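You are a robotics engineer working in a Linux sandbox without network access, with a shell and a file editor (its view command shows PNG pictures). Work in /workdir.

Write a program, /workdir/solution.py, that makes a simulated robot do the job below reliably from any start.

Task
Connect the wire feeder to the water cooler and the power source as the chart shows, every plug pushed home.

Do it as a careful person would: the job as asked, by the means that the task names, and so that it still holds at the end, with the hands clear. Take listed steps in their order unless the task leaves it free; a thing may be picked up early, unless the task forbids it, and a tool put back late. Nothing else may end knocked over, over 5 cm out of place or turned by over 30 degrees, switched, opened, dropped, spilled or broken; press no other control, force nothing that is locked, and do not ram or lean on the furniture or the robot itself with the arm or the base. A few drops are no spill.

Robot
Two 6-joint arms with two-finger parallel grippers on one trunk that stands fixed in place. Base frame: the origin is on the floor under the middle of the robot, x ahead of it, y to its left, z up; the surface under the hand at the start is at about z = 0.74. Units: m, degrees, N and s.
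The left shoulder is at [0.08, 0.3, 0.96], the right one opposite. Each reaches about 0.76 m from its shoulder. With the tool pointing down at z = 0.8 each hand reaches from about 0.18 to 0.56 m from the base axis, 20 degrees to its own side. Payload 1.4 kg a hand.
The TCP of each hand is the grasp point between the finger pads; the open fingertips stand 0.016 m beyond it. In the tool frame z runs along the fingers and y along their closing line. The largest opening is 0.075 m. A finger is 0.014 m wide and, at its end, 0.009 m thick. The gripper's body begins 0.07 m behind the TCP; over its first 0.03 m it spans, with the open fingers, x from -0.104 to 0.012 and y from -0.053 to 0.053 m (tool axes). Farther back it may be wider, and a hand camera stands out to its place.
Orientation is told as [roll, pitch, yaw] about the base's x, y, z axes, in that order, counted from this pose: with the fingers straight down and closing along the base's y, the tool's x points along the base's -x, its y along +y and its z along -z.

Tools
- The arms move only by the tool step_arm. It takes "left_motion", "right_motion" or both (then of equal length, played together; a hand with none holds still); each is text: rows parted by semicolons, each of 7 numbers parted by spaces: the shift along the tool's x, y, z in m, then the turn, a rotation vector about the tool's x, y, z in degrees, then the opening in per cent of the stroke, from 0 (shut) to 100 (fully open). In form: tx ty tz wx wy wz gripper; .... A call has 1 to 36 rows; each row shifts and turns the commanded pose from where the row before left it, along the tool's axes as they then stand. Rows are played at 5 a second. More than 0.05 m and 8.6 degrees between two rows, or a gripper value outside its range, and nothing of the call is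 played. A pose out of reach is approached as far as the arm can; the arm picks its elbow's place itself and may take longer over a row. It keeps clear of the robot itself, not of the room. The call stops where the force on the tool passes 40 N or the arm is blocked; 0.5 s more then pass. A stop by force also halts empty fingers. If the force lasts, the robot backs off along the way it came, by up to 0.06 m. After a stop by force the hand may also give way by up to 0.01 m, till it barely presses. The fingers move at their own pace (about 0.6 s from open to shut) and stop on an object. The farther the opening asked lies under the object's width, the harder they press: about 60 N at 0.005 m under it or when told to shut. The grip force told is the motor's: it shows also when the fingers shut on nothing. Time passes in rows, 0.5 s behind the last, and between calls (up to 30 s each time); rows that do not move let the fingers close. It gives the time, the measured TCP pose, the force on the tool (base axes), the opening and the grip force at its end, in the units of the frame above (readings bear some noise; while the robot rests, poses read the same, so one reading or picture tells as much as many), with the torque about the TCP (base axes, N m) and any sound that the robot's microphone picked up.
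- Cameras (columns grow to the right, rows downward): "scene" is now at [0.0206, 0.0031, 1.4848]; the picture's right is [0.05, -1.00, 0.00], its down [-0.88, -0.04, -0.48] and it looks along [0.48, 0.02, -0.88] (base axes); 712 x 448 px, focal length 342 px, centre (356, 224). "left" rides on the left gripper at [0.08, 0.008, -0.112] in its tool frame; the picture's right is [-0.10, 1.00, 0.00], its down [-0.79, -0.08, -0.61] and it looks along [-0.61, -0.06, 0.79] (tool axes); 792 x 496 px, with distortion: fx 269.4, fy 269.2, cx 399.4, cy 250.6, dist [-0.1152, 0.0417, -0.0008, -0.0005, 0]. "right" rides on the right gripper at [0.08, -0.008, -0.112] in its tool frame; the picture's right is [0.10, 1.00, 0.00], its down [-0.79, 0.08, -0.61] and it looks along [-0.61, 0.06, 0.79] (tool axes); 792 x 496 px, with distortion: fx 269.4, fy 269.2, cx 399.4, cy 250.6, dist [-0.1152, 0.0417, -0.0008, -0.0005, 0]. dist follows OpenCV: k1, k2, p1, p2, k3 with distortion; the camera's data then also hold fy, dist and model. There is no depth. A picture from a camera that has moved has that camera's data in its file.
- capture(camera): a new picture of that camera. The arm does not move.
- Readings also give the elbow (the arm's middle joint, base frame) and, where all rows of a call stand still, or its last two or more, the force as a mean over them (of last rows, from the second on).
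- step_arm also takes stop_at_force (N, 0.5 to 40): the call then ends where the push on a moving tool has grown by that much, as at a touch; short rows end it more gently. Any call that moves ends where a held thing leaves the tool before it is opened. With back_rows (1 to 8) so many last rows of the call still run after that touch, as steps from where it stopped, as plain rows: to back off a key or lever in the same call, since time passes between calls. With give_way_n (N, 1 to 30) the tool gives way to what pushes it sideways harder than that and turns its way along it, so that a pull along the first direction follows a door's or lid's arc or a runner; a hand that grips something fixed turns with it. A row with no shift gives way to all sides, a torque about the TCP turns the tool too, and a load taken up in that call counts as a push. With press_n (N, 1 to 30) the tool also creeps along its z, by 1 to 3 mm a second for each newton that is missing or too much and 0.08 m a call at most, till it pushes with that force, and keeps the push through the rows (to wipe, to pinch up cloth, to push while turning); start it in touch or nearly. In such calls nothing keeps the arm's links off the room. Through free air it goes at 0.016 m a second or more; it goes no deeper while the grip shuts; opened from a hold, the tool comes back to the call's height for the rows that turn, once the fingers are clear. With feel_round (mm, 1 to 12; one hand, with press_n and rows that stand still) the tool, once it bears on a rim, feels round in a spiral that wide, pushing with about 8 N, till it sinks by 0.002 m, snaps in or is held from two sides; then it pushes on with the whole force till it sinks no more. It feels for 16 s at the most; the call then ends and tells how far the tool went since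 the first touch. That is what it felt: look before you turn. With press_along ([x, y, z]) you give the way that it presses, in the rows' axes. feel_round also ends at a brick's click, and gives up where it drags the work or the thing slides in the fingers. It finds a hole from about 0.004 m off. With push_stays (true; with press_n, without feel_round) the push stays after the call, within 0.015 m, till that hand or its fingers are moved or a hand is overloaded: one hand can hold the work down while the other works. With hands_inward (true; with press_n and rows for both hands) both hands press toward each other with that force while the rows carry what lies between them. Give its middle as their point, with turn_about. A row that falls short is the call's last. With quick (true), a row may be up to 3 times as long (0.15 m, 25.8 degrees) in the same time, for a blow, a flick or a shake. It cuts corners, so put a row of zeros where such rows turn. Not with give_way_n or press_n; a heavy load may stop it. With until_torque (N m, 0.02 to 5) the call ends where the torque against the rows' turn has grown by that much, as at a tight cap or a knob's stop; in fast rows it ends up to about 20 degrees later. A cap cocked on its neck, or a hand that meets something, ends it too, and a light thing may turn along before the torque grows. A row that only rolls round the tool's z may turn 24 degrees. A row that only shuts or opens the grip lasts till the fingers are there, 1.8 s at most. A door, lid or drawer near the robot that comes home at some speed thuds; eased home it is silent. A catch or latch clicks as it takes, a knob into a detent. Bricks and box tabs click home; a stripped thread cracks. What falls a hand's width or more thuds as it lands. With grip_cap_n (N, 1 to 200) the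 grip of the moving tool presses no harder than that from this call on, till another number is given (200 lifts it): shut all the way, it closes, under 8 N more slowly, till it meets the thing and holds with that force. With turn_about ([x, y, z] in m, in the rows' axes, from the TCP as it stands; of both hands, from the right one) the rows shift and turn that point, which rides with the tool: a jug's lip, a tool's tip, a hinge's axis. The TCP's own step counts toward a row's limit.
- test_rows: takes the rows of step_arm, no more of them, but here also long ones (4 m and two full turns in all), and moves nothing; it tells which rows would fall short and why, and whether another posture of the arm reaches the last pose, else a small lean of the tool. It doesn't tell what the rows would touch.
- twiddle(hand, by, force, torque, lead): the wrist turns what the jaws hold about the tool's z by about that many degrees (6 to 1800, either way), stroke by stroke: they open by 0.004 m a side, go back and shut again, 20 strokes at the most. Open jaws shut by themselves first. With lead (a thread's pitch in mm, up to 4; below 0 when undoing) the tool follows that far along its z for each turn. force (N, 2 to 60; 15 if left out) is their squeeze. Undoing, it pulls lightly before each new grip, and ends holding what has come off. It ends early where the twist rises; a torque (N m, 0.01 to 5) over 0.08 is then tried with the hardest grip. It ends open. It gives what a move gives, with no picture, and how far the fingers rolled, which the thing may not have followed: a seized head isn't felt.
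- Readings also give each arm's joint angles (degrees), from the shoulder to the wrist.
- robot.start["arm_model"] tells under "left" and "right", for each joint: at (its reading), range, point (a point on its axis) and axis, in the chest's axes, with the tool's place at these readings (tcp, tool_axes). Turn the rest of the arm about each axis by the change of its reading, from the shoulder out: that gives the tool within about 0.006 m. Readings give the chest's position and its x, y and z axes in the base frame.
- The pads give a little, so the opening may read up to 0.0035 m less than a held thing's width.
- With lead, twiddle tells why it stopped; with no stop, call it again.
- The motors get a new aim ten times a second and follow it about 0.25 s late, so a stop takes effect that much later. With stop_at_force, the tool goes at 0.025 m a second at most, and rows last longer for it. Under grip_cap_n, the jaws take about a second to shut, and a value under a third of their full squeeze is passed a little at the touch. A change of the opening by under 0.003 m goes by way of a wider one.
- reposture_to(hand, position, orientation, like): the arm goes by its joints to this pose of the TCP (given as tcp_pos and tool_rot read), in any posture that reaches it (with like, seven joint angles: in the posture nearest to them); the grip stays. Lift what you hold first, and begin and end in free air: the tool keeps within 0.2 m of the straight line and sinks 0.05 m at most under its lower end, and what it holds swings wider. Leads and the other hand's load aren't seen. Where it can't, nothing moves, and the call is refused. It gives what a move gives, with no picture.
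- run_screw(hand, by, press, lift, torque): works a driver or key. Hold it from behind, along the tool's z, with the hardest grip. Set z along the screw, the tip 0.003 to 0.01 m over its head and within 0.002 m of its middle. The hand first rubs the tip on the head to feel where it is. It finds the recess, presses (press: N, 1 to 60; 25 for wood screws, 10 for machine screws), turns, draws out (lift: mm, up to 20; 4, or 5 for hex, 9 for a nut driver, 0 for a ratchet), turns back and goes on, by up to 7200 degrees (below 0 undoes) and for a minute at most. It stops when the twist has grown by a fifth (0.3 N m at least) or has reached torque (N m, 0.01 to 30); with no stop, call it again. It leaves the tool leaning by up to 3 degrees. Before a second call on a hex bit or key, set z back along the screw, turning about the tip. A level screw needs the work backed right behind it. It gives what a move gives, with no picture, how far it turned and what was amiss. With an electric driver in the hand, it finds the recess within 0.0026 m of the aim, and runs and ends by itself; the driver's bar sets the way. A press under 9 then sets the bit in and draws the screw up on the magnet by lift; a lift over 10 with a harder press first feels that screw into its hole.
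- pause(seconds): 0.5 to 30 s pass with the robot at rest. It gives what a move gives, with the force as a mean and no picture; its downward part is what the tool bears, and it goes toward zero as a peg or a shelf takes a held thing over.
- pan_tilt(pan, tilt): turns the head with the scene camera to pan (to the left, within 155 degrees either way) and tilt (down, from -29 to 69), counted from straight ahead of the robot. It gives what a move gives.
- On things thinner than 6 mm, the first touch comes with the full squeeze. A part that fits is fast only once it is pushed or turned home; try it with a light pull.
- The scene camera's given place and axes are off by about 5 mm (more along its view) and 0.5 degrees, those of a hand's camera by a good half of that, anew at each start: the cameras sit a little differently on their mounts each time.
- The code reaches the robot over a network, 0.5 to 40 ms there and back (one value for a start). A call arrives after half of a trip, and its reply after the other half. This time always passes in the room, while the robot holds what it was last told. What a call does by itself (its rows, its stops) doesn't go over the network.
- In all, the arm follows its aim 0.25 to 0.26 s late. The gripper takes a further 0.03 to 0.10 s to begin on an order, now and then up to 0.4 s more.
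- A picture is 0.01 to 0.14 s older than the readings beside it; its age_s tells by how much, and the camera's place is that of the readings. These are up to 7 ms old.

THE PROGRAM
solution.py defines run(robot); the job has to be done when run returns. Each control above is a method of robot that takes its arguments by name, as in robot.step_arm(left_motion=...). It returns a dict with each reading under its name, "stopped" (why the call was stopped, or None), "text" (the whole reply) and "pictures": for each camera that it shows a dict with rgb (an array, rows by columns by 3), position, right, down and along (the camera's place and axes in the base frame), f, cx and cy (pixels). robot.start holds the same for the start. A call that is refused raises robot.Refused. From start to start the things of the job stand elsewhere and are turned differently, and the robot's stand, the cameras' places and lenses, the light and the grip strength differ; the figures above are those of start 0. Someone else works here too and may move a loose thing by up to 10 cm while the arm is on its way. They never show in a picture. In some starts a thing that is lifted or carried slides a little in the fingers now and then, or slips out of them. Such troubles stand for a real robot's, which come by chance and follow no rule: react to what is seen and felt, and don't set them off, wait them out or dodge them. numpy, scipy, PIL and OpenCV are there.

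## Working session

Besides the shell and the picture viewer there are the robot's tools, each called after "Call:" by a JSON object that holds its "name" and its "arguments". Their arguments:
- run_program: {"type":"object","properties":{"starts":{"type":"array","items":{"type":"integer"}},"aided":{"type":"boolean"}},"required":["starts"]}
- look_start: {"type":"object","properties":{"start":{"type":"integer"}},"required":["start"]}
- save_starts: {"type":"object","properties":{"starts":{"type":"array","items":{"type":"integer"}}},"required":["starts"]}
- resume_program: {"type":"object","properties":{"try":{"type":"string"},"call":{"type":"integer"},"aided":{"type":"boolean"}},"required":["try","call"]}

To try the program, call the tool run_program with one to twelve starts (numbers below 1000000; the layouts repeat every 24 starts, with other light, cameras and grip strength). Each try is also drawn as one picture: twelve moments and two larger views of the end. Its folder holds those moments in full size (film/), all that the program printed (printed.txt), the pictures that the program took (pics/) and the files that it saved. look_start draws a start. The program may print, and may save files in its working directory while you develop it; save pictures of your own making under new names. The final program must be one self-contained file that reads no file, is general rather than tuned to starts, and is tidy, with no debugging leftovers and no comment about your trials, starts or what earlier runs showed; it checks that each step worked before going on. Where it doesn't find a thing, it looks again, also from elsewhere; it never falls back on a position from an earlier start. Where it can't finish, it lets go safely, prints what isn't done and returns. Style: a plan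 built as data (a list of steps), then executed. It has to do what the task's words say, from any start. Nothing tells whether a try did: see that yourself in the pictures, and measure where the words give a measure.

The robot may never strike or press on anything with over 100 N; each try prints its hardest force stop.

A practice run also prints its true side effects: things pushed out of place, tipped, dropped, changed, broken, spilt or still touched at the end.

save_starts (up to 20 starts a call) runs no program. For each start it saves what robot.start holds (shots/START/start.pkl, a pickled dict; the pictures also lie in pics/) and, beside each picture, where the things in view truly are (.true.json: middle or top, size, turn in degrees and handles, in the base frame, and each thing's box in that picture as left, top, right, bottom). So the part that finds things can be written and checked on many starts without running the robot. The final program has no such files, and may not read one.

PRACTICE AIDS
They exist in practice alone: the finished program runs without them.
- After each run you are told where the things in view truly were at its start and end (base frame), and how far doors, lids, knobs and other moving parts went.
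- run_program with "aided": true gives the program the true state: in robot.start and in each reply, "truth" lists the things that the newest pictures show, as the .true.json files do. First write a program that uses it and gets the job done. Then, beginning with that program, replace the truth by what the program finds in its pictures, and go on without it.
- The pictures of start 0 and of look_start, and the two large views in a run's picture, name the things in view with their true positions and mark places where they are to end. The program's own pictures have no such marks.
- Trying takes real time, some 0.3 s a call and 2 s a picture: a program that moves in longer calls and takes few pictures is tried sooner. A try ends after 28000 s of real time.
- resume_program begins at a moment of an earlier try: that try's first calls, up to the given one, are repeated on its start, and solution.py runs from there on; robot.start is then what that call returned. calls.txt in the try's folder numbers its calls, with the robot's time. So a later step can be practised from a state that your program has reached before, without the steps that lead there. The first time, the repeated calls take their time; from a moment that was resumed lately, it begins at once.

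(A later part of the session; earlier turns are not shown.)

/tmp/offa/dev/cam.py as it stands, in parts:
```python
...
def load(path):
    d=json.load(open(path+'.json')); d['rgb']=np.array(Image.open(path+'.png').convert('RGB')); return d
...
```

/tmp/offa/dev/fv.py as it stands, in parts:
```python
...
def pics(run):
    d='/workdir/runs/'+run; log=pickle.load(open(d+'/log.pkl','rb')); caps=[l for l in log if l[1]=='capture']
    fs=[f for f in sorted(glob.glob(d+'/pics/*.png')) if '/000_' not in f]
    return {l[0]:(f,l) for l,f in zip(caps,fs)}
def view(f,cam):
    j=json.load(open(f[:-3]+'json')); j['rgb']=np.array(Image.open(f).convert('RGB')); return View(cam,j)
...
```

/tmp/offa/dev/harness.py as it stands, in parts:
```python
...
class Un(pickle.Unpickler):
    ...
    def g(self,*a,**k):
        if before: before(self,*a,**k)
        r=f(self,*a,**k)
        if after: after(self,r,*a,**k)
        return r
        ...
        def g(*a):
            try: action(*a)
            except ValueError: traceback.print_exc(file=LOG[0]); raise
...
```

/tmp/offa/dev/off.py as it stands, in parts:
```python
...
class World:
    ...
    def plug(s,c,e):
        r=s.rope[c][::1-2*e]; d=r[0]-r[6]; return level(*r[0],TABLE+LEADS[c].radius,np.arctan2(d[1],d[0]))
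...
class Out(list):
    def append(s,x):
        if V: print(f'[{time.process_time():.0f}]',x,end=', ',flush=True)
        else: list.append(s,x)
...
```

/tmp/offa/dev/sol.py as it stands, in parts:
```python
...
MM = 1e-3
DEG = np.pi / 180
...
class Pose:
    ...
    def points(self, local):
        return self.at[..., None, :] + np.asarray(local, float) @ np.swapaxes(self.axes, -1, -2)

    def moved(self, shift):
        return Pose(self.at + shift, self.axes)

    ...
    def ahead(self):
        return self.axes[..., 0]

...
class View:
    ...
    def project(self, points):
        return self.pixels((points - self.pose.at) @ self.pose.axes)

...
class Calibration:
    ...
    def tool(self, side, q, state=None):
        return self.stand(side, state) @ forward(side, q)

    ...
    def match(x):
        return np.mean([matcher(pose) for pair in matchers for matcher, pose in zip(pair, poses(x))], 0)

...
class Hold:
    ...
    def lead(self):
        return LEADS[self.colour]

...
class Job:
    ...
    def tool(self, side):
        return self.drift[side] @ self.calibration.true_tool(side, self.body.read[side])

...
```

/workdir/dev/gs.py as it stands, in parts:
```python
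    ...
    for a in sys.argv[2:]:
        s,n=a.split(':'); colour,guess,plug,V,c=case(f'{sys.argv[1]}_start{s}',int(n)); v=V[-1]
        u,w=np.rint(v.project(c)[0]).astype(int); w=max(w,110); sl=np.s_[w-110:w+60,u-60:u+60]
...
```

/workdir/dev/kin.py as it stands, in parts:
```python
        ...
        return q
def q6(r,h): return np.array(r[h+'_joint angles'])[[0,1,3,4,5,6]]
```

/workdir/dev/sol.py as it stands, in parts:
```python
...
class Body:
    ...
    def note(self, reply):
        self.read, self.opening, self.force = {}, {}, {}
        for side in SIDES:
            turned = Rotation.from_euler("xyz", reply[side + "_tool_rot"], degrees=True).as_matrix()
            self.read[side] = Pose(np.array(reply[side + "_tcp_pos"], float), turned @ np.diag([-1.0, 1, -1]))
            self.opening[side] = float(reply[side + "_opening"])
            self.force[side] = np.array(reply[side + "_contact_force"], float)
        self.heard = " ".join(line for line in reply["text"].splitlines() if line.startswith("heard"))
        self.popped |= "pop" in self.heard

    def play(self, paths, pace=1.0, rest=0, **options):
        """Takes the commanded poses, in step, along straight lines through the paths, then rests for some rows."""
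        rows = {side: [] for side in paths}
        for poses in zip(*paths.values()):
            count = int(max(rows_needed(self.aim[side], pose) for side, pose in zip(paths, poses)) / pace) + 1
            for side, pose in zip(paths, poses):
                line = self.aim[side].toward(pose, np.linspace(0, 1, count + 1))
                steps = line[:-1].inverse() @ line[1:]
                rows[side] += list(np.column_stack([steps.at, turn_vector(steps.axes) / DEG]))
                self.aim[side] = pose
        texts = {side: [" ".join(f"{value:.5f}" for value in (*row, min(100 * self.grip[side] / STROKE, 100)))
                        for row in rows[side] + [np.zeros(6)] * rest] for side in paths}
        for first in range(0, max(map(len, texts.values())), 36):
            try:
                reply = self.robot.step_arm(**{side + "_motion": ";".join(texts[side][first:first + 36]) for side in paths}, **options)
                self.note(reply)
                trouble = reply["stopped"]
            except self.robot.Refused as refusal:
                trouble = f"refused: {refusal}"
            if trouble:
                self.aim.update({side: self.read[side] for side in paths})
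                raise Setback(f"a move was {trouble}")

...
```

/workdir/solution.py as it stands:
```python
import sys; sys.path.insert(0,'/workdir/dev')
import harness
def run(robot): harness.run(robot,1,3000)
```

```bash
cd /workdir/dev; cat pv.py; cat ../src/p3_calib.py; python3 - <<'E'
import pickle
l=pickle.load(open('/workdir/runs/030_start22/log.pkl','rb'))
r=[x for x in l if x[0]==730][0]
print([t for t in r[3]['truth'] if 'red' in t['name']])
E
```

```text
"""pv.py run:call ...: the picture before a push with the held plug drawn"""
from fv import *
import harness as H
def case(a):
    run,n=a.split(':'); n=int(n); P=pics(run); job,(side,lead,mouth,held)=H.load(f'/workdir/runs/{run}/snap_{n:03d}_push.pkl')
    v=view(P[n][0],side); v.pose=job.tool(side)@job.calibration.mount[side]; return job,side,lead,mouth,held,v,P[n][1][3].get('truth')
def circles(im,v,lead,plug,col,k,o):
    a=np.linspace(0,2*np.pi,30)
    for f,b,r0,r1,_ in lead.parts[:-1]:
        for s,r in ((f,r0),(b,r1)):
            if r>8: cv2.polylines(im,[np.rint((v.project(plug.points(MM*np.c_[0*a-s,r*np.cos(a),r*np.sin(a)]))[0]-o+0.5)*k-0.5).astype(np.int32)],True,col,1)
if __name__=='__main__':
    T=[]
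    for a in sys.argv[1:]:
        job,side,lead,mouth,held,v,_=case(a); o=np.array([315,150]); im=cv2.resize(v.rgb[150:290,315:475,::-1].astype(np.uint8),None,fx=3,fy=3,interpolation=cv2.INTER_CUBIC)
        circles(im,v,lead,job.tool(side)@held,(255,0,255),3,o); cv2.putText(im,a[4:],(5,22),0,0.7,(0,255,255),2); T.append(im)
    while len(T)%3: T.append(0*T[0])
    cv2.imwrite('/workdir/dev/g.png',np.vstack([np.hstack(T[i:i+3]) for i in range(0,len(T),3)]))
# ------------------------------------------------------------------------------ machines and calibration


def panel_edges(design):
    """The dark-to-bright edges on a front panel, as pairs of points in the panel's frame."""
    def circle(u, v, radius, count):
        angle = 2 * np.pi * (np.arange(count)[:, None] + [0, 0.01]) / count
        return on_panel(np.stack([u + radius * np.cos(angle), v + radius * np.sin(angle)], -1))

    def line(*corners):
        return outline(on_panel(corners), 8 * MM)

    across, low, high = design.screws
    edges = [circle(u, v, RING_RADIUS / MM, 24) for u, v in design.sockets.values()]
    edges += [circle(u, v, 3.3, 8) for u in (-across, across) for v in (low, high)]
    edges += [line((a, c), (b, c), (b, d), (a, d), (a, c)) for a, b, c, d in design.prints]
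    a, b, c, _ = design.band
    edges.append(line((a, c), (b, c)))
    if design.paint:
        edges.append(line((a, c), (b, c), (b, -39), (a, -39), (a, c))[round((b - a) / 8):])
    return np.vstack(edges)


def panel_probes(design, from_above):
    """Points on a machine, in its panel's frame, by the look that they have."""
    probes = {look: [] for look in ("blue", "red", "green", "ink", "paper")}
    for colour, place in design.sockets.items():
        if colour != "grey":
            probes[colour if colour != "black" else "ink"] += list(on_panel(place + grid((-9, 9), (-9, 9))))
    a, b, c, d = design.band
    probes["ink"] += list(on_panel(grid(np.linspace(a + 6, b - 6, 6), [c + 3, d - 3])))
    probes["paper"] += list(on_panel(grid(np.linspace(a + 15, b - 15, 5), [-29])))
    probes["paper"] += list(on_panel(grid([a + 8, b - 8], [30, 70])))
    if from_above and design.paint:
        half = design.width / 2 - 0.02
        probes[design.paint] += list(grid((0.02, 0.08, 0.14), (-half, half), [design.top - SOCKET_ROW]))
    return {look: np.array(points) for look, points in probes.items() if points}


EDGES = {name: panel_edges(design) for name, design in MACHINES.items()}


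def machine_match(view, name, evidence, panels):
    """How much the picture looks like a machine with its panel at these poses in the camera's frame."""
    total = 0
    for look, points in panel_probes(MACHINES[name], view.camera == "scene").items():
        uv, inside = view.pixels(panels.points(points))
        total = total + (sample(evidence[look], uv) * inside).sum(-1)
    return total


class Calibration:
    """A Kalman filter for the machines' places and for the errors of the cameras and the joints.

    An arm's errors are those of its six joints, and that of its hand's place in the first posture.
    """

    SLOTS = {"cooler": slice(0, 3), "feeder": slice(3, 6), "power": slice(6, 9), "scene": slice(9, 15),
             "left": slice(15, 24), "right": slice(24, 33)}
    MACHINE_SPREAD = [0.02, 0.02, 5 * DEG]
    SCENE_SPREAD = [0.004, 0.004, 0.008, 0.6 * DEG, 0.6 * DEG, 0.6 * DEG]
    ARM_SAG = [0, 0.5 * DEG, 0.7 * DEG, 0, 0, 0, 0.001, 0, -0.002]
    ARM_SPREAD = [0.5 * DEG, 0.5 * DEG, 0.6 * DEG, 3 * DEG, 2 * DEG, 3.5 * DEG, 0.003, 0.003, 0.003]
    ARM_TILT = spin(1, -0.9 * DEG)
    PICTURE_SPREAD = [0.0012] * 3 + [0.35 * DEG] * 3
    MOUNT_SPREAD = np.array([0.003, 0.003, 0.005, 0.2 * DEG, 0.2 * DEG, 0.2 * DEG])

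    def __init__(self, first_tools, mounts):
        self.first_tool = dict(first_tools)
        self.first_joints = {side: backward(side, tool) for side, tool in first_tools.items()}
        self.told_mount, self.mount = dict(mounts), dict(mounts)
        self.state = np.r_[np.zeros(15), self.ARM_SAG * 2]
        self.covariance = np.diag(np.square(self.MACHINE_SPREAD * 3 + self.SCENE_SPREAD + self.ARM_SPREAD * 2))

    def panel(self, name, state=None):
        x, y, heading = (self.state if state is None else state)[self.SLOTS[name]]
        return level(x, y, SOCKET_ROW, heading)

    @property
    def front(self):
        """The frame of the bench: in front of the feeder's middle, in line with the cooler's panel."""
        feeder, cooler = self.panel("feeder"), self.panel("cooler")
        middle = feeder.toward(cooler, 0.5)
        return middle @ level((middle.inverse() @ cooler).at[0], (middle.inverse() @ feeder).at[1], 0, 0)

    def socket(self, name, colour):
        """The socket's mouth; x points into it."""
        return self.panel(name) @ Pose(on_panel(MACHINES[name].sockets[colour]), np.eye(3))

    def stand(self, side, state=None):
        """The frame in which an arm's model holds."""
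        error = (self.state if state is None else state)[self.SLOTS[side]]
        hand = forward(side, self.first_joints[side] + error[:6]).at
        return Pose(self.first_tool[side].at + error[6:] - self.ARM_TILT @ hand, self.ARM_TILT)

    def true_joints(self, side, read, state=None):
        return backward(side, read) + (self.state if state is None else state)[self.SLOTS[side]][:6]

    def read_joints(self, side, q):
        return q - self.state[self.SLOTS[side]][:6]

    def tool(self, side, q, state=None):
        return self.stand(side, state) @ forward(side, q)

    def joints(self, side, tool):
        return backward(side, self.stand(side).inverse() @ tool)

    def true_tool(self, side, read, state=None):
        return self.tool(side, self.true_joints(side, read, state), state)

    def read_tool(self, side, tool):
        return forward(side, self.read_joints(side, self.joints(side, tool)))

    def balls(self, side, q, opening):
        centres, radii = arm_balls(side, q, opening)
        return self.stand(side).points(centres), radii

    def camera(self, view, state=None):
        side = view.camera
        if side == "scene":
            return view.read.nudged((self.state if state is None else state)[self.SLOTS[side]])
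        return self.true_tool(side, view.read @ self.told_mount[side].inverse(), state) @ self.mount[side]

    def fit_mount(self, view, opening):
        """Finds where a hand's camera really sits from the outline of its open fingers."""
        finger = outline(FINGER_OUTLINE + [0, opening / 2, 0], 3.5 * MM)
        edges = np.vstack([finger[:, ::-1], finger * [1, -1, 1]])
        told = self.told_mount[view.camera]

        def edges_at(x):
            mount = told.nudged(x)
            return (edges - mount.at) @ mount.axes

        fits = [fit_edges(view, edges_at, np.diag(self.MOUNT_SPREAD ** -2), np.r_[x, y, 0, 0, 0, 0], (8, 6, 4, 3, 2))
                for x, y in grid((-0.002, 0.002), (-0.002, 0.002))]
        x, _, matched, _ = max(fits, key=lambda fit: fit[2])
        if matched > 0.6 * len(edges):
            self.mount[view.camera] = told.nudged(x)
        return matched > 0.6 * len(edges)

    def find_machines(self, view):
        """Looks anew, in the head camera's picture, for each machine that is not where it is thought to be."""
        evidence = view.evidence(view.robot, 0.2)
        into_camera = view.pose.inverse()
        shares = []
        for name, way in (("feeder", 0), ("cooler", 1), ("power", -1)):
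            def panel_at(x):
                return into_camera @ level(x[..., 0], x[..., 1], SOCKET_ROW, x[..., 2])

            def score(x):
                return machine_match(view, name, evidence, panel_at(x))

            def fitted(place):
                x, _, matched, _ = fit_edges(view, lambda x: panel_at(place + x).points(EDGES[name]),
                                             np.diag(np.power(self.MACHINE_SPREAD, -2)), np.zeros(3), (4, 3, 2, 2), view.robot)
                return matched / len(EDGES[name]), place + x

            slot = self.SLOTS[name]
            share = fitted(self.state[slot])[0]
            if share < 0.6:
                starts = self.places_beside_feeder(name, way) if way else grid(
                    np.arange(0.2, 0.75, 0.012), np.arange(-0.55, 0.55, 0.015), np.arange(-60, 61, 8) * DEG)
                best = starts[np.argsort(-score(starts))[:60]]
                guesses = [climb(score, some, [0.008, 0.008, 3 * DEG])[0] for some in (best, *best[::12])]
                better, place = max(map(fitted, guesses), key=lambda fit: fit[0])
                if better > 1.2 * share:
                    share, self.state[slot] = better, place
                    self.covariance[slot], self.covariance[:, slot] = 0, 0
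                    self.covariance[slot, slot] = np.diag(np.square(self.MACHINE_SPREAD))
            shares.append(share)
        return shares

    def places_beside_feeder(self, name, way):
        feeder = self.panel("feeder")
        apart = (MACHINES["feeder"].width + MACHINES[name].width) / 2
        near = grid(np.arange(-0.12, 0.12, 0.008), way * (apart + np.arange(0, 0.18, 0.008)), np.arange(-24, 25, 4) * DEG)
        return np.column_stack([feeder.points(near * [1, 1, 0])[:, :2], near[:, 2] + feeder.heading])

    def update(self, view, hidden, wide=False):
        """Fits the panels in a picture. On success the picture's pose and the calibration are corrected."""
        spread = np.array(self.PICTURE_SPREAD) * (0.3 if view.camera == "scene" else 3 if wide else 1)
        prior = np.diag(np.r_[np.zeros(33), spread ** 2])
        prior[:33, :33] = self.covariance
        view.pose = self.camera(view)
        shown = {}
        for name, edges in EDGES.items():
            panel = self.panel(name)
            facing = unit(panel.points(edges[:, 0]) - view.pose.at) @ panel.ahead > 0.2
            shown[name] = edges[facing & (view.project(panel.points(edges[:, 0]))[1] | wide)]
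        if sum(len(edges) for edges in shown.values()) < 40:
            return False

        def camera_at(x):
            return self.camera(view, self.state + x[:33]).nudged(x[33:])

        def edges_at(x):
            back = camera_at(x).inverse()
            return np.vstack([(back @ self.panel(name, self.state + x[:33])).points(edges)
                              for name, edges in shown.items()])

        start = self.rough_fit(view, camera_at, prior) if wide else np.zeros(39)
        spans = (4, 3, 3, 2, 2) if view.camera == "scene" else (10, 8, 6, 4, 3, 2, 2)
        x, information, matched, visible = fit_edges(view, edges_at, np.linalg.inv(prior), start, spans, hidden)
        if matched < max(30, 0.4 * visible) or x @ np.linalg.solve(prior, x) > 60:
            return False
        view.pose = camera_at(x)
        self.state = self.state + x[:33]
        self.covariance = np.linalg.inv(information)[:33, :33] + np.diag([0.0003 ** 2] * 33)
        return True

    def rough_fit(self, view, camera_at, prior):
        """A first guess for update from the panels' colours, while the joints' errors are still unknown."""
        back = view.pose.inverse()
        changes = [back @ camera_at(1e-5 * e) for e in np.eye(39)]
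        slope = np.array([np.r_[change.at, turn_vector(change.axes)] for change in changes]).T / 1e-5
        root = np.linalg.cholesky(slope @ prior @ slope.T)
        evidence = view.evidence(view.robot, 0.2)

        def score(x):
            cameras = view.pose.nudged(x @ root.T).inverse()
            return (sum(machine_match(view, name, evidence, cameras @ self.panel(name)) for name in MACHINES)
                    - 0.3 * (x ** 2).sum(1))

        best, _ = climb(score, 1.3 * RANDOM.normal(size=(3000, 6)), 0.35, rounds=9, brood=40)
        return prior @ slope.T @ np.linalg.solve(root.T, best)

    def boxes(self, seated):
        """The machines with their handles and knobs, and the plugs that sit in them with the start of their cables."""
        boxes = []
        for colour, name in seated:
            lead = LEADS[colour]
            boxes.append(Box(self.socket(name, colour), (lead.pin - lead.length - STIFF_END, -lead.radius, -lead.radius),
                             (0, lead.radius, lead.radius)))
        for name, design in MACHINES.items():
            panel, half, top = self.panel(name), design.width / 2, design.top - SOCKET_ROW
            boxes.append(Box(panel, (0, -half, -0.1), (design.depth, half, top)))
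            boxes.append(Box(panel, (0.04, -0.015, top), (design.depth - 0.04, 0.015, top + 0.045)))
            for knob in on_panel(design.knobs) if design.knobs else ():
                boxes.append(Box(panel, knob - [0.022, 0.017, 0.017], knob + [0, 0.017, 0.017]))
        return boxes


[{'name': 'red hose', 'centre': [0.297, 0.161, 0.827], 'corners': [[0.242, 0.121, 0.837], [0.436, 0.101, 0.854], [0.353, 0.254, 0.802], [0.24, 0.225, 0.797]], 'top_z': 0.857}, {'name': 'red plug', 'centre': [0.378, 0.253, 0.805], 'size': [0.018, 0.018, 0.056], 'yaw': 88.0, 'tilt': 97, 'foot_top_z': [0.791, 0.82]}, {'name': 'red plug', 'centre': [0.462, 0.1, 0.855], 'size': [0.018, 0.018, 0.056], 'yaw': -91.0, 'tilt': 91, 'foot_top_z': [0.843, 0.867]}]
```

```bash
cd /workdir/dev; cat > pv.py <<'E'
"""pv.py run start:call ...: the picture before a push with the held plug drawn (magenta believed, yellow at the true centre)"""
from fv import *
import harness as H
def case(run,n):
    P=pics(run); job,(side,lead,mouth,held)=H.load(f'/workdir/runs/{run}/snap_{n:03d}_push.pkl')
    v=view(P[n][0],side); v.pose=job.tool(side)@job.calibration.mount[side]; return job,side,lead,mouth,held,v,P[n][1][3].get('truth')
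def circles(im,v,lead,plug,col,k,o):
    a=np.linspace(0,2*np.pi,30)
    for f,b,r0,r1,_ in lead.parts[:-1]:
        for s,r in ((f,r0),(b,r1)):
            if r>8.6: cv2.polylines(im,[np.rint((v.project(plug.points(MM*np.c_[0*a-s,r*np.cos(a),r*np.sin(a)]))[0]-o+0.5)*k-0.5).astype(np.int32)],True,col,1)
if __name__=='__main__':
    T=[]
    for a in sys.argv[2:]:
        s,n=a.split(':'); job,side,lead,mouth,held,v,tr=case(f'{sys.argv[1]}_start{s}',int(n)); o=np.array([345,170]); im=cv2.resize(v.rgb[170:280,345:445,::-1].clip(0,255).astype(np.uint8),None,fx=4,fy=4,interpolation=cv2.INTER_CUBIC)
        im=(255*(im/255)**0.7).astype(np.uint8); p=job.tool(side)@held; circles(im,v,lead,p,(255,0,255),4,o); col=job.holds[side].colour
        c=p.at-p.ahead*lead.length/2; t=min((t for t in tr if t['name']==col+' plug'),key=lambda t:np.linalg.norm(t['centre']-c))
        d=(np.array(t['centre'])-c)@p.axes; d[0]=0; circles(im,v,lead,p.moved(p.axes@d),(0,255,255),4,o)
        cv2.putText(im,f"{a} {side[0]} z{d[2]*1e3:.1f} t{t['tilt']} {np.arcsin(p.ahead[2])/DEG:.0f}",(5,22),0,0.7,(0,255,255),2); T.append(im)
    while len(T)%4: T.append(0*T[0])
    cv2.imwrite('/workdir/dev/g.png',np.vstack([np.hstack(T[i:i+4]) for i in range(0,len(T),4)]))
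E
python3 pv.py 030 22:730 4:701 5:247 5:773 5:297 5:365 10:198 10:230 22:203 2:212 10:825 10:700
```

```text
(no output)
```

View /workdir/dev/g.png

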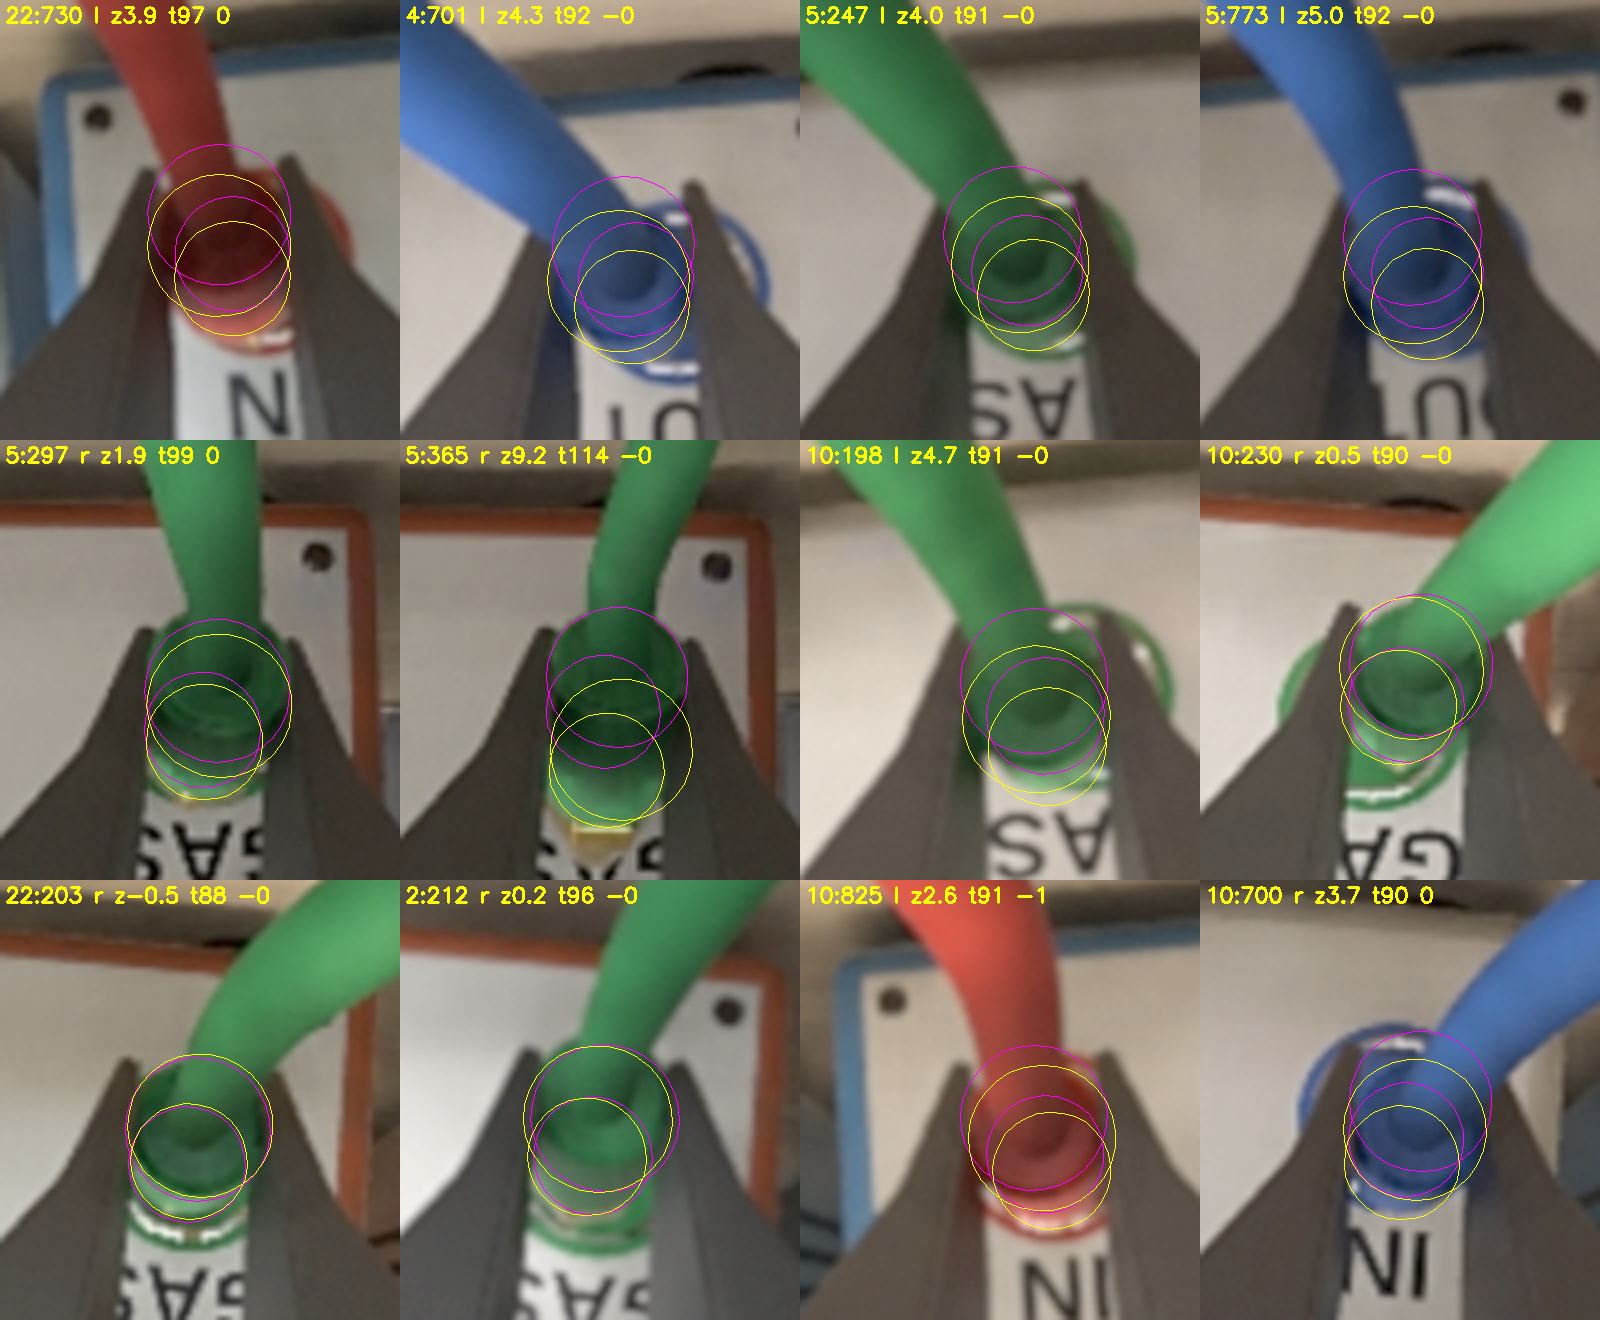

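```bash
cd /workdir/dev; cat > rv.py <<'E'
from pv import *
T=[]
for a in sys.argv[2:]:
    s,n=a.split(':'); run=f'{sys.argv[1]}_start{s}'; n=int(n); P=pics(run)
    side=case(run,n)[1]
    for f in sorted(glob.glob(f'/workdir/runs/{run}/rise_*.pkl')):
        d=pickle.load(open(f,'rb'))
        if int(f[-7:-4])<n and d[3]==side: k,D=int(f[-7:-4]),d
    lead,plug,pose,cam,mount,op,r=D; v=view(P[k][0],cam); v.pose=pose; o=np.array([345,170])
    im=cv2.resize(v.rgb[170:280,345:445,::-1].clip(0,255).astype(np.uint8),None,fx=4,fy=4,interpolation=cv2.INTER_CUBIC); im=(255*(im/255)**0.7).astype(np.uint8)
    circles(im,v,lead,plug,(255,0,255),4,o); cv2.putText(im,f"{a} {cam[0]} ^{r*1e3:.1f}",(5,22),0,0.7,(0,255,255),2); T.append(im)
while len(T)%4: T.append(0*T[0])
cv2.imwrite('/workdir/dev/g.png',np.vstack([np.hstack(T[i:i+4]) for i in range(0,len(T),4)]))
E
python3 rv.py 030 22:730 4:701 5:247 5:773 5:297 5:110 10:198 10:230 22:203 2:212 10:825 10:700
```

```text
(no output)
```

View /workdir/dev/g.png

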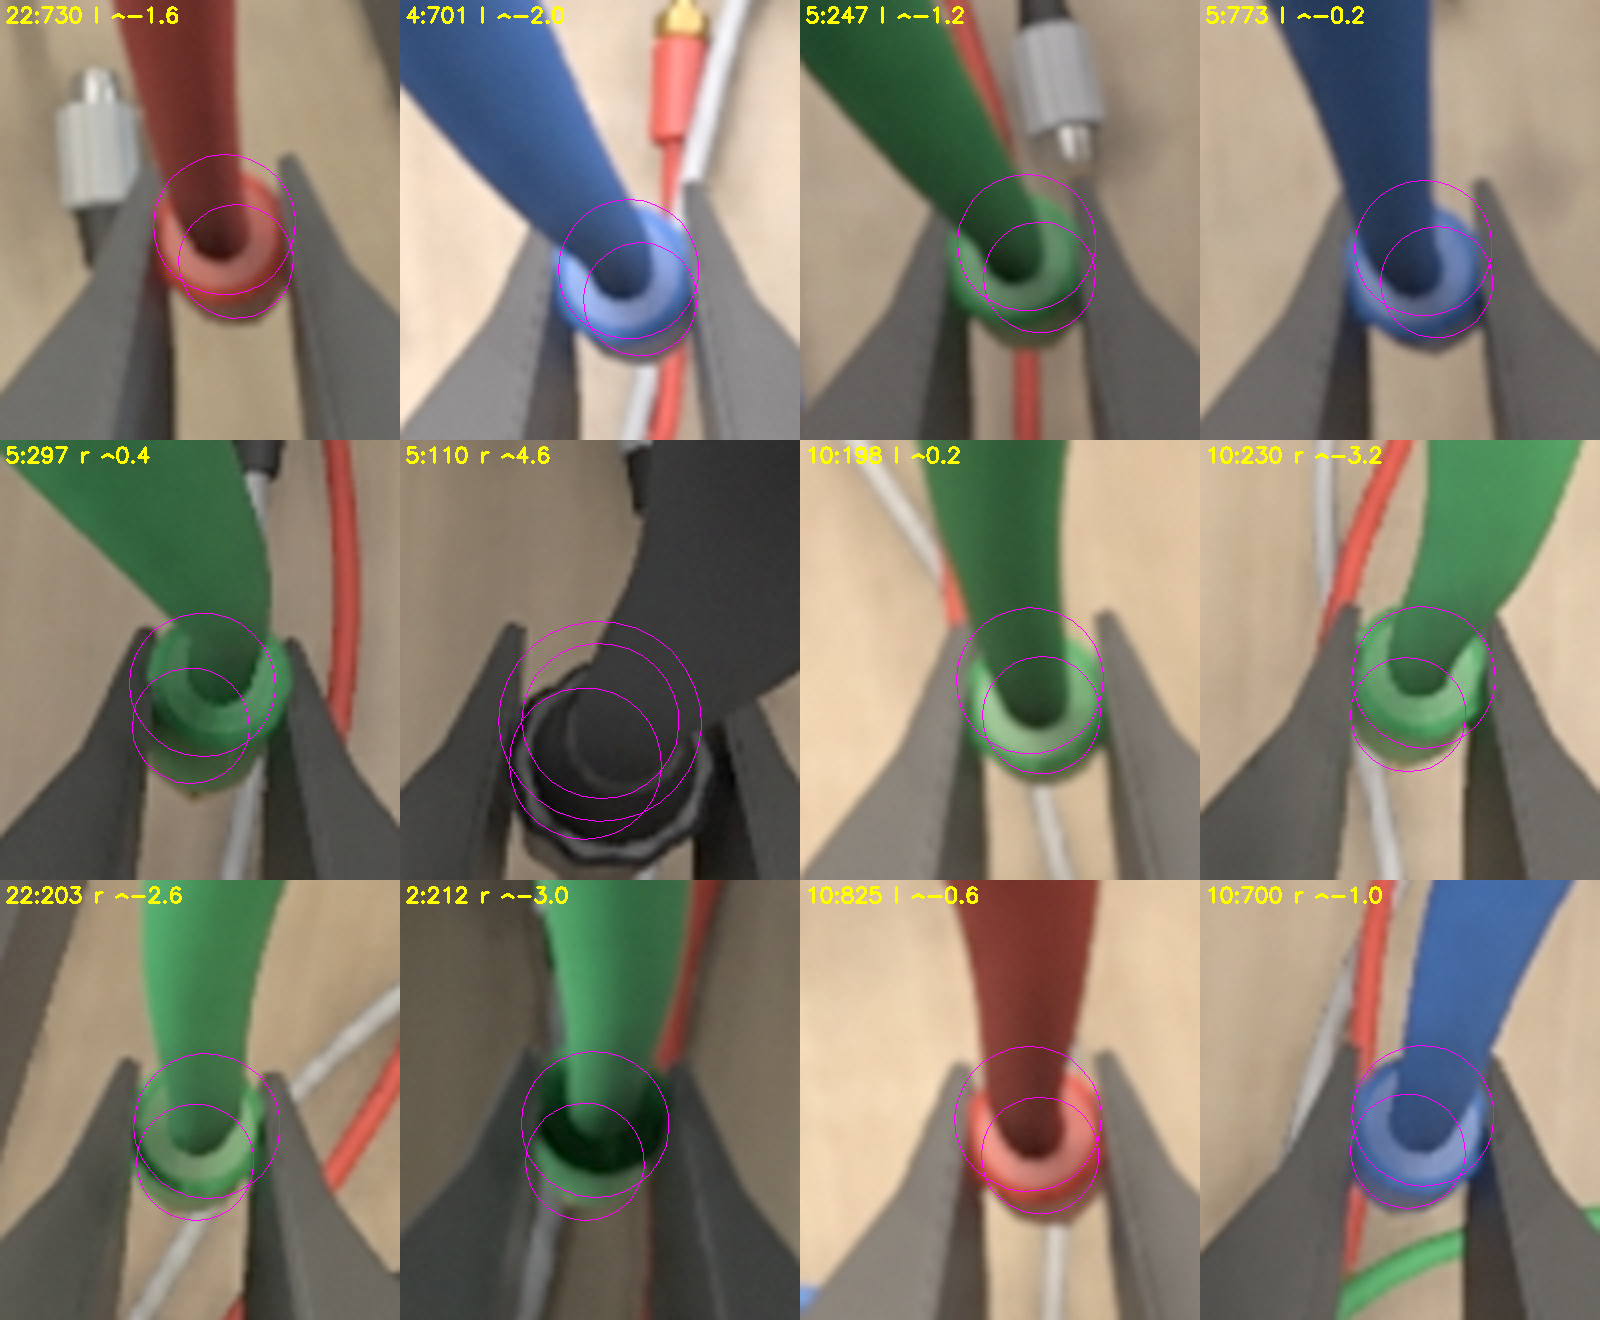

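```bash
cd /workdir; cat > dev/tl.py <<'E'
"""tl.py run from to [colour]: log lines plus true places of a lead at each capture"""
import sys,pickle,re,numpy as np
run,a,b=sys.argv[1],int(sys.argv[2]),int(sys.argv[3]); col=sys.argv[4] if len(sys.argv)>4 else None; J='-j' in sys.argv
L={}
for l in open(f'/workdir/runs/{run}/log.txt'):
    m=re.match(r'\[(\d+) ',l)
    if m: L.setdefault(int(m[1]),[]).append(re.sub(' +',' ',l.rstrip())[:170])
for n,name,kw,r in pickle.load(open(f'/workdir/runs/{run}/log.pkl','rb')):
    if not a<=n<=b: continue
    if name=='capture' and col:
        for t in r.get('truth',[]):
            if t['name'].startswith(col) and not J: print('   ',n,t['name'][len(col)+1:],t['centre'],t.get('corners',''),t.get('tilt',''))
    if name=='step_arm' and J:
        for s in('left','right'):
            if s+'_motion' in kw: print('   ',n,s[0],kw[s+'_motion'].count(';')+1,np.round(r[s+'_tcp_pos'],3),np.round(r[s+'_joint angles']).astype(int),np.round(r[s+'_contact_force']),r[s+'_opening'])
    for l in L.get(n,[]): print(l)
E
python3 dev/tl.py 030_start2 735 778 red; echo; python3 dev/tl.py 030_start20 594 612 red
```

```text
    735 hose [0.336, -0.071, 0.746] [[0.316, -0.293, 0.749], [0.361, 0.149, 0.749], [0.361, 0.149, 0.749], [0.316, -0.293, 0.749]] 
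    735 plug [0.364, 0.175, 0.749]  90
    735 plug [0.314, -0.319, 0.749]  90
[735 1301s] hold L~c 13/+24@89 s80 flip l0 r0 m0 match 0.32 T(0 0.8 0.0) tilt 90
    737 hose [0.336, -0.071, 0.746] [[0.316, -0.293, 0.749], [0.361, 0.149, 0.749], [0.361, 0.149, 0.749], [0.316, -0.293, 0.749]] 
    737 plug [0.364, 0.175, 0.749]  90
    737 plug [0.314, -0.319, 0.749]  90
[737 1309s] aimed [0. 1.5] -1.7
[740 1314s] shut 0.0071 F [0.4 0.1 1.9] tool err [-0.4 -1.4 -0.8] [-0.2 -0.1 0.5]
[741 1315s] hoist L
[741 1315s] carry L 18/+45@91 h53 dip-20 r-60
[742 1321s] | stopped in row 10 (left hand): the force on the tool passed its limit at 40 N (the readings are from after the stop); th
[742 1321s] !! Setback: a move was stopped in row 10 (left hand): the force on the tool passed its limit at 40 N (the readings are from after the stop); the commanded pos
[742 1321s] hoist L
[742 1321s] carry L 27/+25@-134 h51 r75
[744 1333s] carry L 3/+5@16 h56 r-105
[746 1346s] take R
    748 hose [0.361, -0.115, 1.152] [[0.315, -0.14, 0.944], [0.475, -0.063, 1.296], [0.475, -0.063, 1.296], [0.315, -0.14, 0.944]] 
    748 plug [0.501, -0.065, 1.294]  86
    748 plug [0.313, -0.142, 0.918]  6
[748 1351s] fit 1 m0.88 moved [-1.5 -1.6 34.7] [-3.4 -3.5] tilt 5.8 b0.2 T(-5 -0.9 2.9) tilt 6
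    750 hose [0.363, -0.114, 1.152] [[0.32, -0.136, 0.942], [0.475, -0.063, 1.297], [0.475, -0.063, 1.297], [0.32, -0.136, 0.942]] 
    750 plug [0.501, -0.065, 1.294]  86
    750 plug [0.319, -0.137, 0.916]  5
[750 1354s] fit 1 m0.87 moved [-1.2 3.8 28.5] [-1.6 -2.5] tilt 3.9 b1.6 T(-4 0.0 4.0) tilt 5
    752 hose [0.363, -0.116, 1.152] [[0.32, -0.142, 0.943], [0.475, -0.063, 1.297], [0.475, -0.063, 1.297], [0.32, -0.142, 0.943]] 
    752 plug [0.501, -0.065, 1.295]  86
    752 plug [0.318, -0.144, 0.917]  6
[752 1357s] fit 1 m0.88 moved [-0.9 3.2 35.8] [-1.8 -2.8] tilt 4.3 b-0.5 T(-5 -0.6 3.7) tilt 6
    754 hose [0.362, -0.115, 1.152] [[0.319, -0.139, 0.943], [0.475, -0.064, 1.297], [0.475, -0.064, 1.297], [0.319, -0.139, 0.943]] 
    754 plug [0.501, -0.065, 1.295]  86
    754 plug [0.318, -0.14, 0.917]  5
[754 1361s] fit 1 m0.86 moved [-5.7 2.4 35.4] [-1.4 -3.2] tilt 4.4 b-1.7 T(-1 0.5 -0.1) tilt 5
    756 hose [0.362, -0.115, 1.152] [[0.319, -0.138, 0.943], [0.475, -0.064, 1.297], [0.475, -0.064, 1.297], [0.319, -0.138, 0.943]] 
    756 plug [0.501, -0.065, 1.295]  86
    756 plug [0.317, -0.14, 0.917]  5
[756 1364s] fit 1 m0.84 moved [-4.1 2.2 34.5] [-2.2 -3.3] tilt 4.9 b2.4 T(-2 -0.4 0.9) tilt 5
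    758 hose [0.362, -0.115, 1.152] [[0.319, -0.139, 0.943], [0.475, -0.064, 1.297], [0.475, -0.064, 1.297], [0.319, -0.139, 0.943]] 
    758 plug [0.501, -0.065, 1.295]  86
    758 plug [0.317, -0.14, 0.917]  5
    760 hose [0.362, -0.115, 1.152] [[0.319, -0.139, 0.943], [0.475, -0.064, 1.297], [0.475, -0.064, 1.297], [0.319, -0.139, 0.943]] 
    760 plug [0.501, -0.065, 1.295]  86
    760 plug [0.317, -0.14, 0.917]  5
    762 hose [0.362, -0.115, 1.152] [[0.319, -0.139, 0.943], [0.475, -0.064, 1.297], [0.475, -0.064, 1.297], [0.319, -0.139, 0.943]] 
    762 plug [0.501, -0.065, 1.295]  86
    762 plug [0.317, -0.14, 0.917]  5
[762 1370s] fit 3 m0.83 moved [-3.2 1. 1.5] [-2. 0.6] tilt 6.0 b1.0 TTT T(1 -1.3 -0.7) tilt 5
[764 1375s] shut 0.0161
    765 hose [0.362, -0.115, 1.152] [[0.318, -0.138, 0.943], [0.475, -0.064, 1.297], [0.475, -0.064, 1.297], [0.318, -0.138, 0.943]] 
    765 plug [0.5, -0.065, 1.295]  86
    765 plug [0.317, -0.14, 0.917]  5
[765 1375s] rise -1.2
[765 1375s] taken 0.0161 [-0.6 0. 0.8]
[765 1375s] letgo L
[765 1375s] carry L 18/+27@91 h42 r-60 R 18/-5@-44 h42 r45
[766 1380s] carry R 18/+19@61 h64 dip-75 r-60 L 21/+19@136 h24 dip60 r15
[769 1392s] take L
    771 hose [0.234, 0.037, 1.17] [[0.202, 0.008, 0.976], [0.302, 0.09, 1.369], [0.302, 0.09, 1.369], [0.199, 0.011, 0.956]] 
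    771 plug [0.195, 0.014, 0.931]  12
    771 plug [0.307, 0.096, 1.394]  161
[771 1397s] fit 1 m0.00 moved [ 7.5 71.7 46.1] [ 0. -0.] tilt 0.1 b0.0 T(-46 8.3 -104.7) tilt 12
[771 1397s] !! Setback: the plug does not hang where it should
[772 1403s] hoist R
[772 1403s] carry R 15/+31@61 h59 dip-60 r15
[773 1411s] carry R 15/+15@-29 h64 dip-75 r45
[774 1415s] take L
    776 hose [0.266, 0.042, 1.18] [[0.235, 0.04, 1.024], [0.34, 0.042, 1.385], [0.34, 0.042, 1.385], [0.229, 0.046, 0.964]] 
    776 plug [0.225, 0.051, 0.939]  16
    776 plug [0.347, 0.039, 1.41]  163
[776 1420s] fit 1 m0.00 moved [-1.5 62.2 78.1] [ 0. -0.] tilt 0.1 b-0.0 T(-30 25.0 -93.3) tilt 16
[776 1420s] !! Setback: the plug does not hang where it should
[777 1426s] hoist R
[777 1426s] carry R 15/+11@46 h59 dip-75 r-45
[778 1431s] carry R 15/+15@-29 h64 dip-75 r45

    595 hose [0.279, -0.092, 1.159] [[0.28, -0.099, 1.089], [0.287, -0.095, 1.008], [0.259, -0.078, 1.379], [0.259, -0.078, 1.379]] 
    595 plug [0.253, -0.074, 1.405]  165
    595 plug [0.285, -0.095, 0.911]  2
[595 1268s] fit 3 m0.78 moved [-3.5 0.6 4.9] [-0.4 0.7] tilt 1.1 b0.2 TTT T(-1 -0.0 -1.1) tilt 2
[599 1275s] shut 0.016
    600 hose [0.279, -0.092, 1.159] [[0.28, -0.099, 1.089], [0.287, -0.095, 1.008], [0.259, -0.078, 1.379], [0.259, -0.078, 1.379]] 
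    600 plug [0.253, -0.074, 1.405]  165
    600 plug [0.285, -0.095, 0.911]  2
[600 1275s] rise 0.2
[600 1275s] taken 0.016 [ 0.4 0. -0.4]
[600 1275s] letgo L
[600 1275s] carry L 17/+25@60 h42 r-45 R 17/-11@-45 h42 r45
[601 1281s] carry R 17/+16@-0 h64 dip-75 L 18/+20@75 h19 dip60
[604 1289s] take L
    606 hose [0.235, 0.094, 1.185] [[0.168, 0.093, 0.974], [0.33, 0.098, 1.383], [0.33, 0.098, 1.383], [0.168, 0.093, 0.974]] 
    606 plug [0.161, 0.093, 0.949]  15
    606 plug [0.337, 0.098, 1.409]  164
[606 1291s] fit 1 m0.00 moved [ 4.5 59.1 84.7] [-0. 0.] tilt 0.2 b0.0 T(-42 78.2 -101.0) tilt 15
[606 1291s] !! Setback: the plug does not hang where it should
[607 1297s] hoist R
[607 1297s] carry R 15/+15@-15 h64 dip-75 r30
[608 1300s] take L
    610 hose [0.26, 0.098, 1.181] [[0.341, 0.089, 1.384], [0.341, 0.089, 1.384], [0.22, 0.109, 0.965], [0.224, 0.103, 1.035]] 
    610 plug [0.217, 0.111, 0.939]  7
    610 plug [0.348, 0.087, 1.409]  165
[610 1306s] fit 1 m-0.35 moved [ 31.9 -72.2 72.9] [ 6.4 -6.3] tilt 8.9 b0.6 T(-71 162.5 -66.2) tilt 7
[610 1306s] !! Setback: the plug does not hang where it should
[611 1312s] hoist R
[611 1312s] carry R 17/+16@-0 h64 dip-75
[612 1315s] take L
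```

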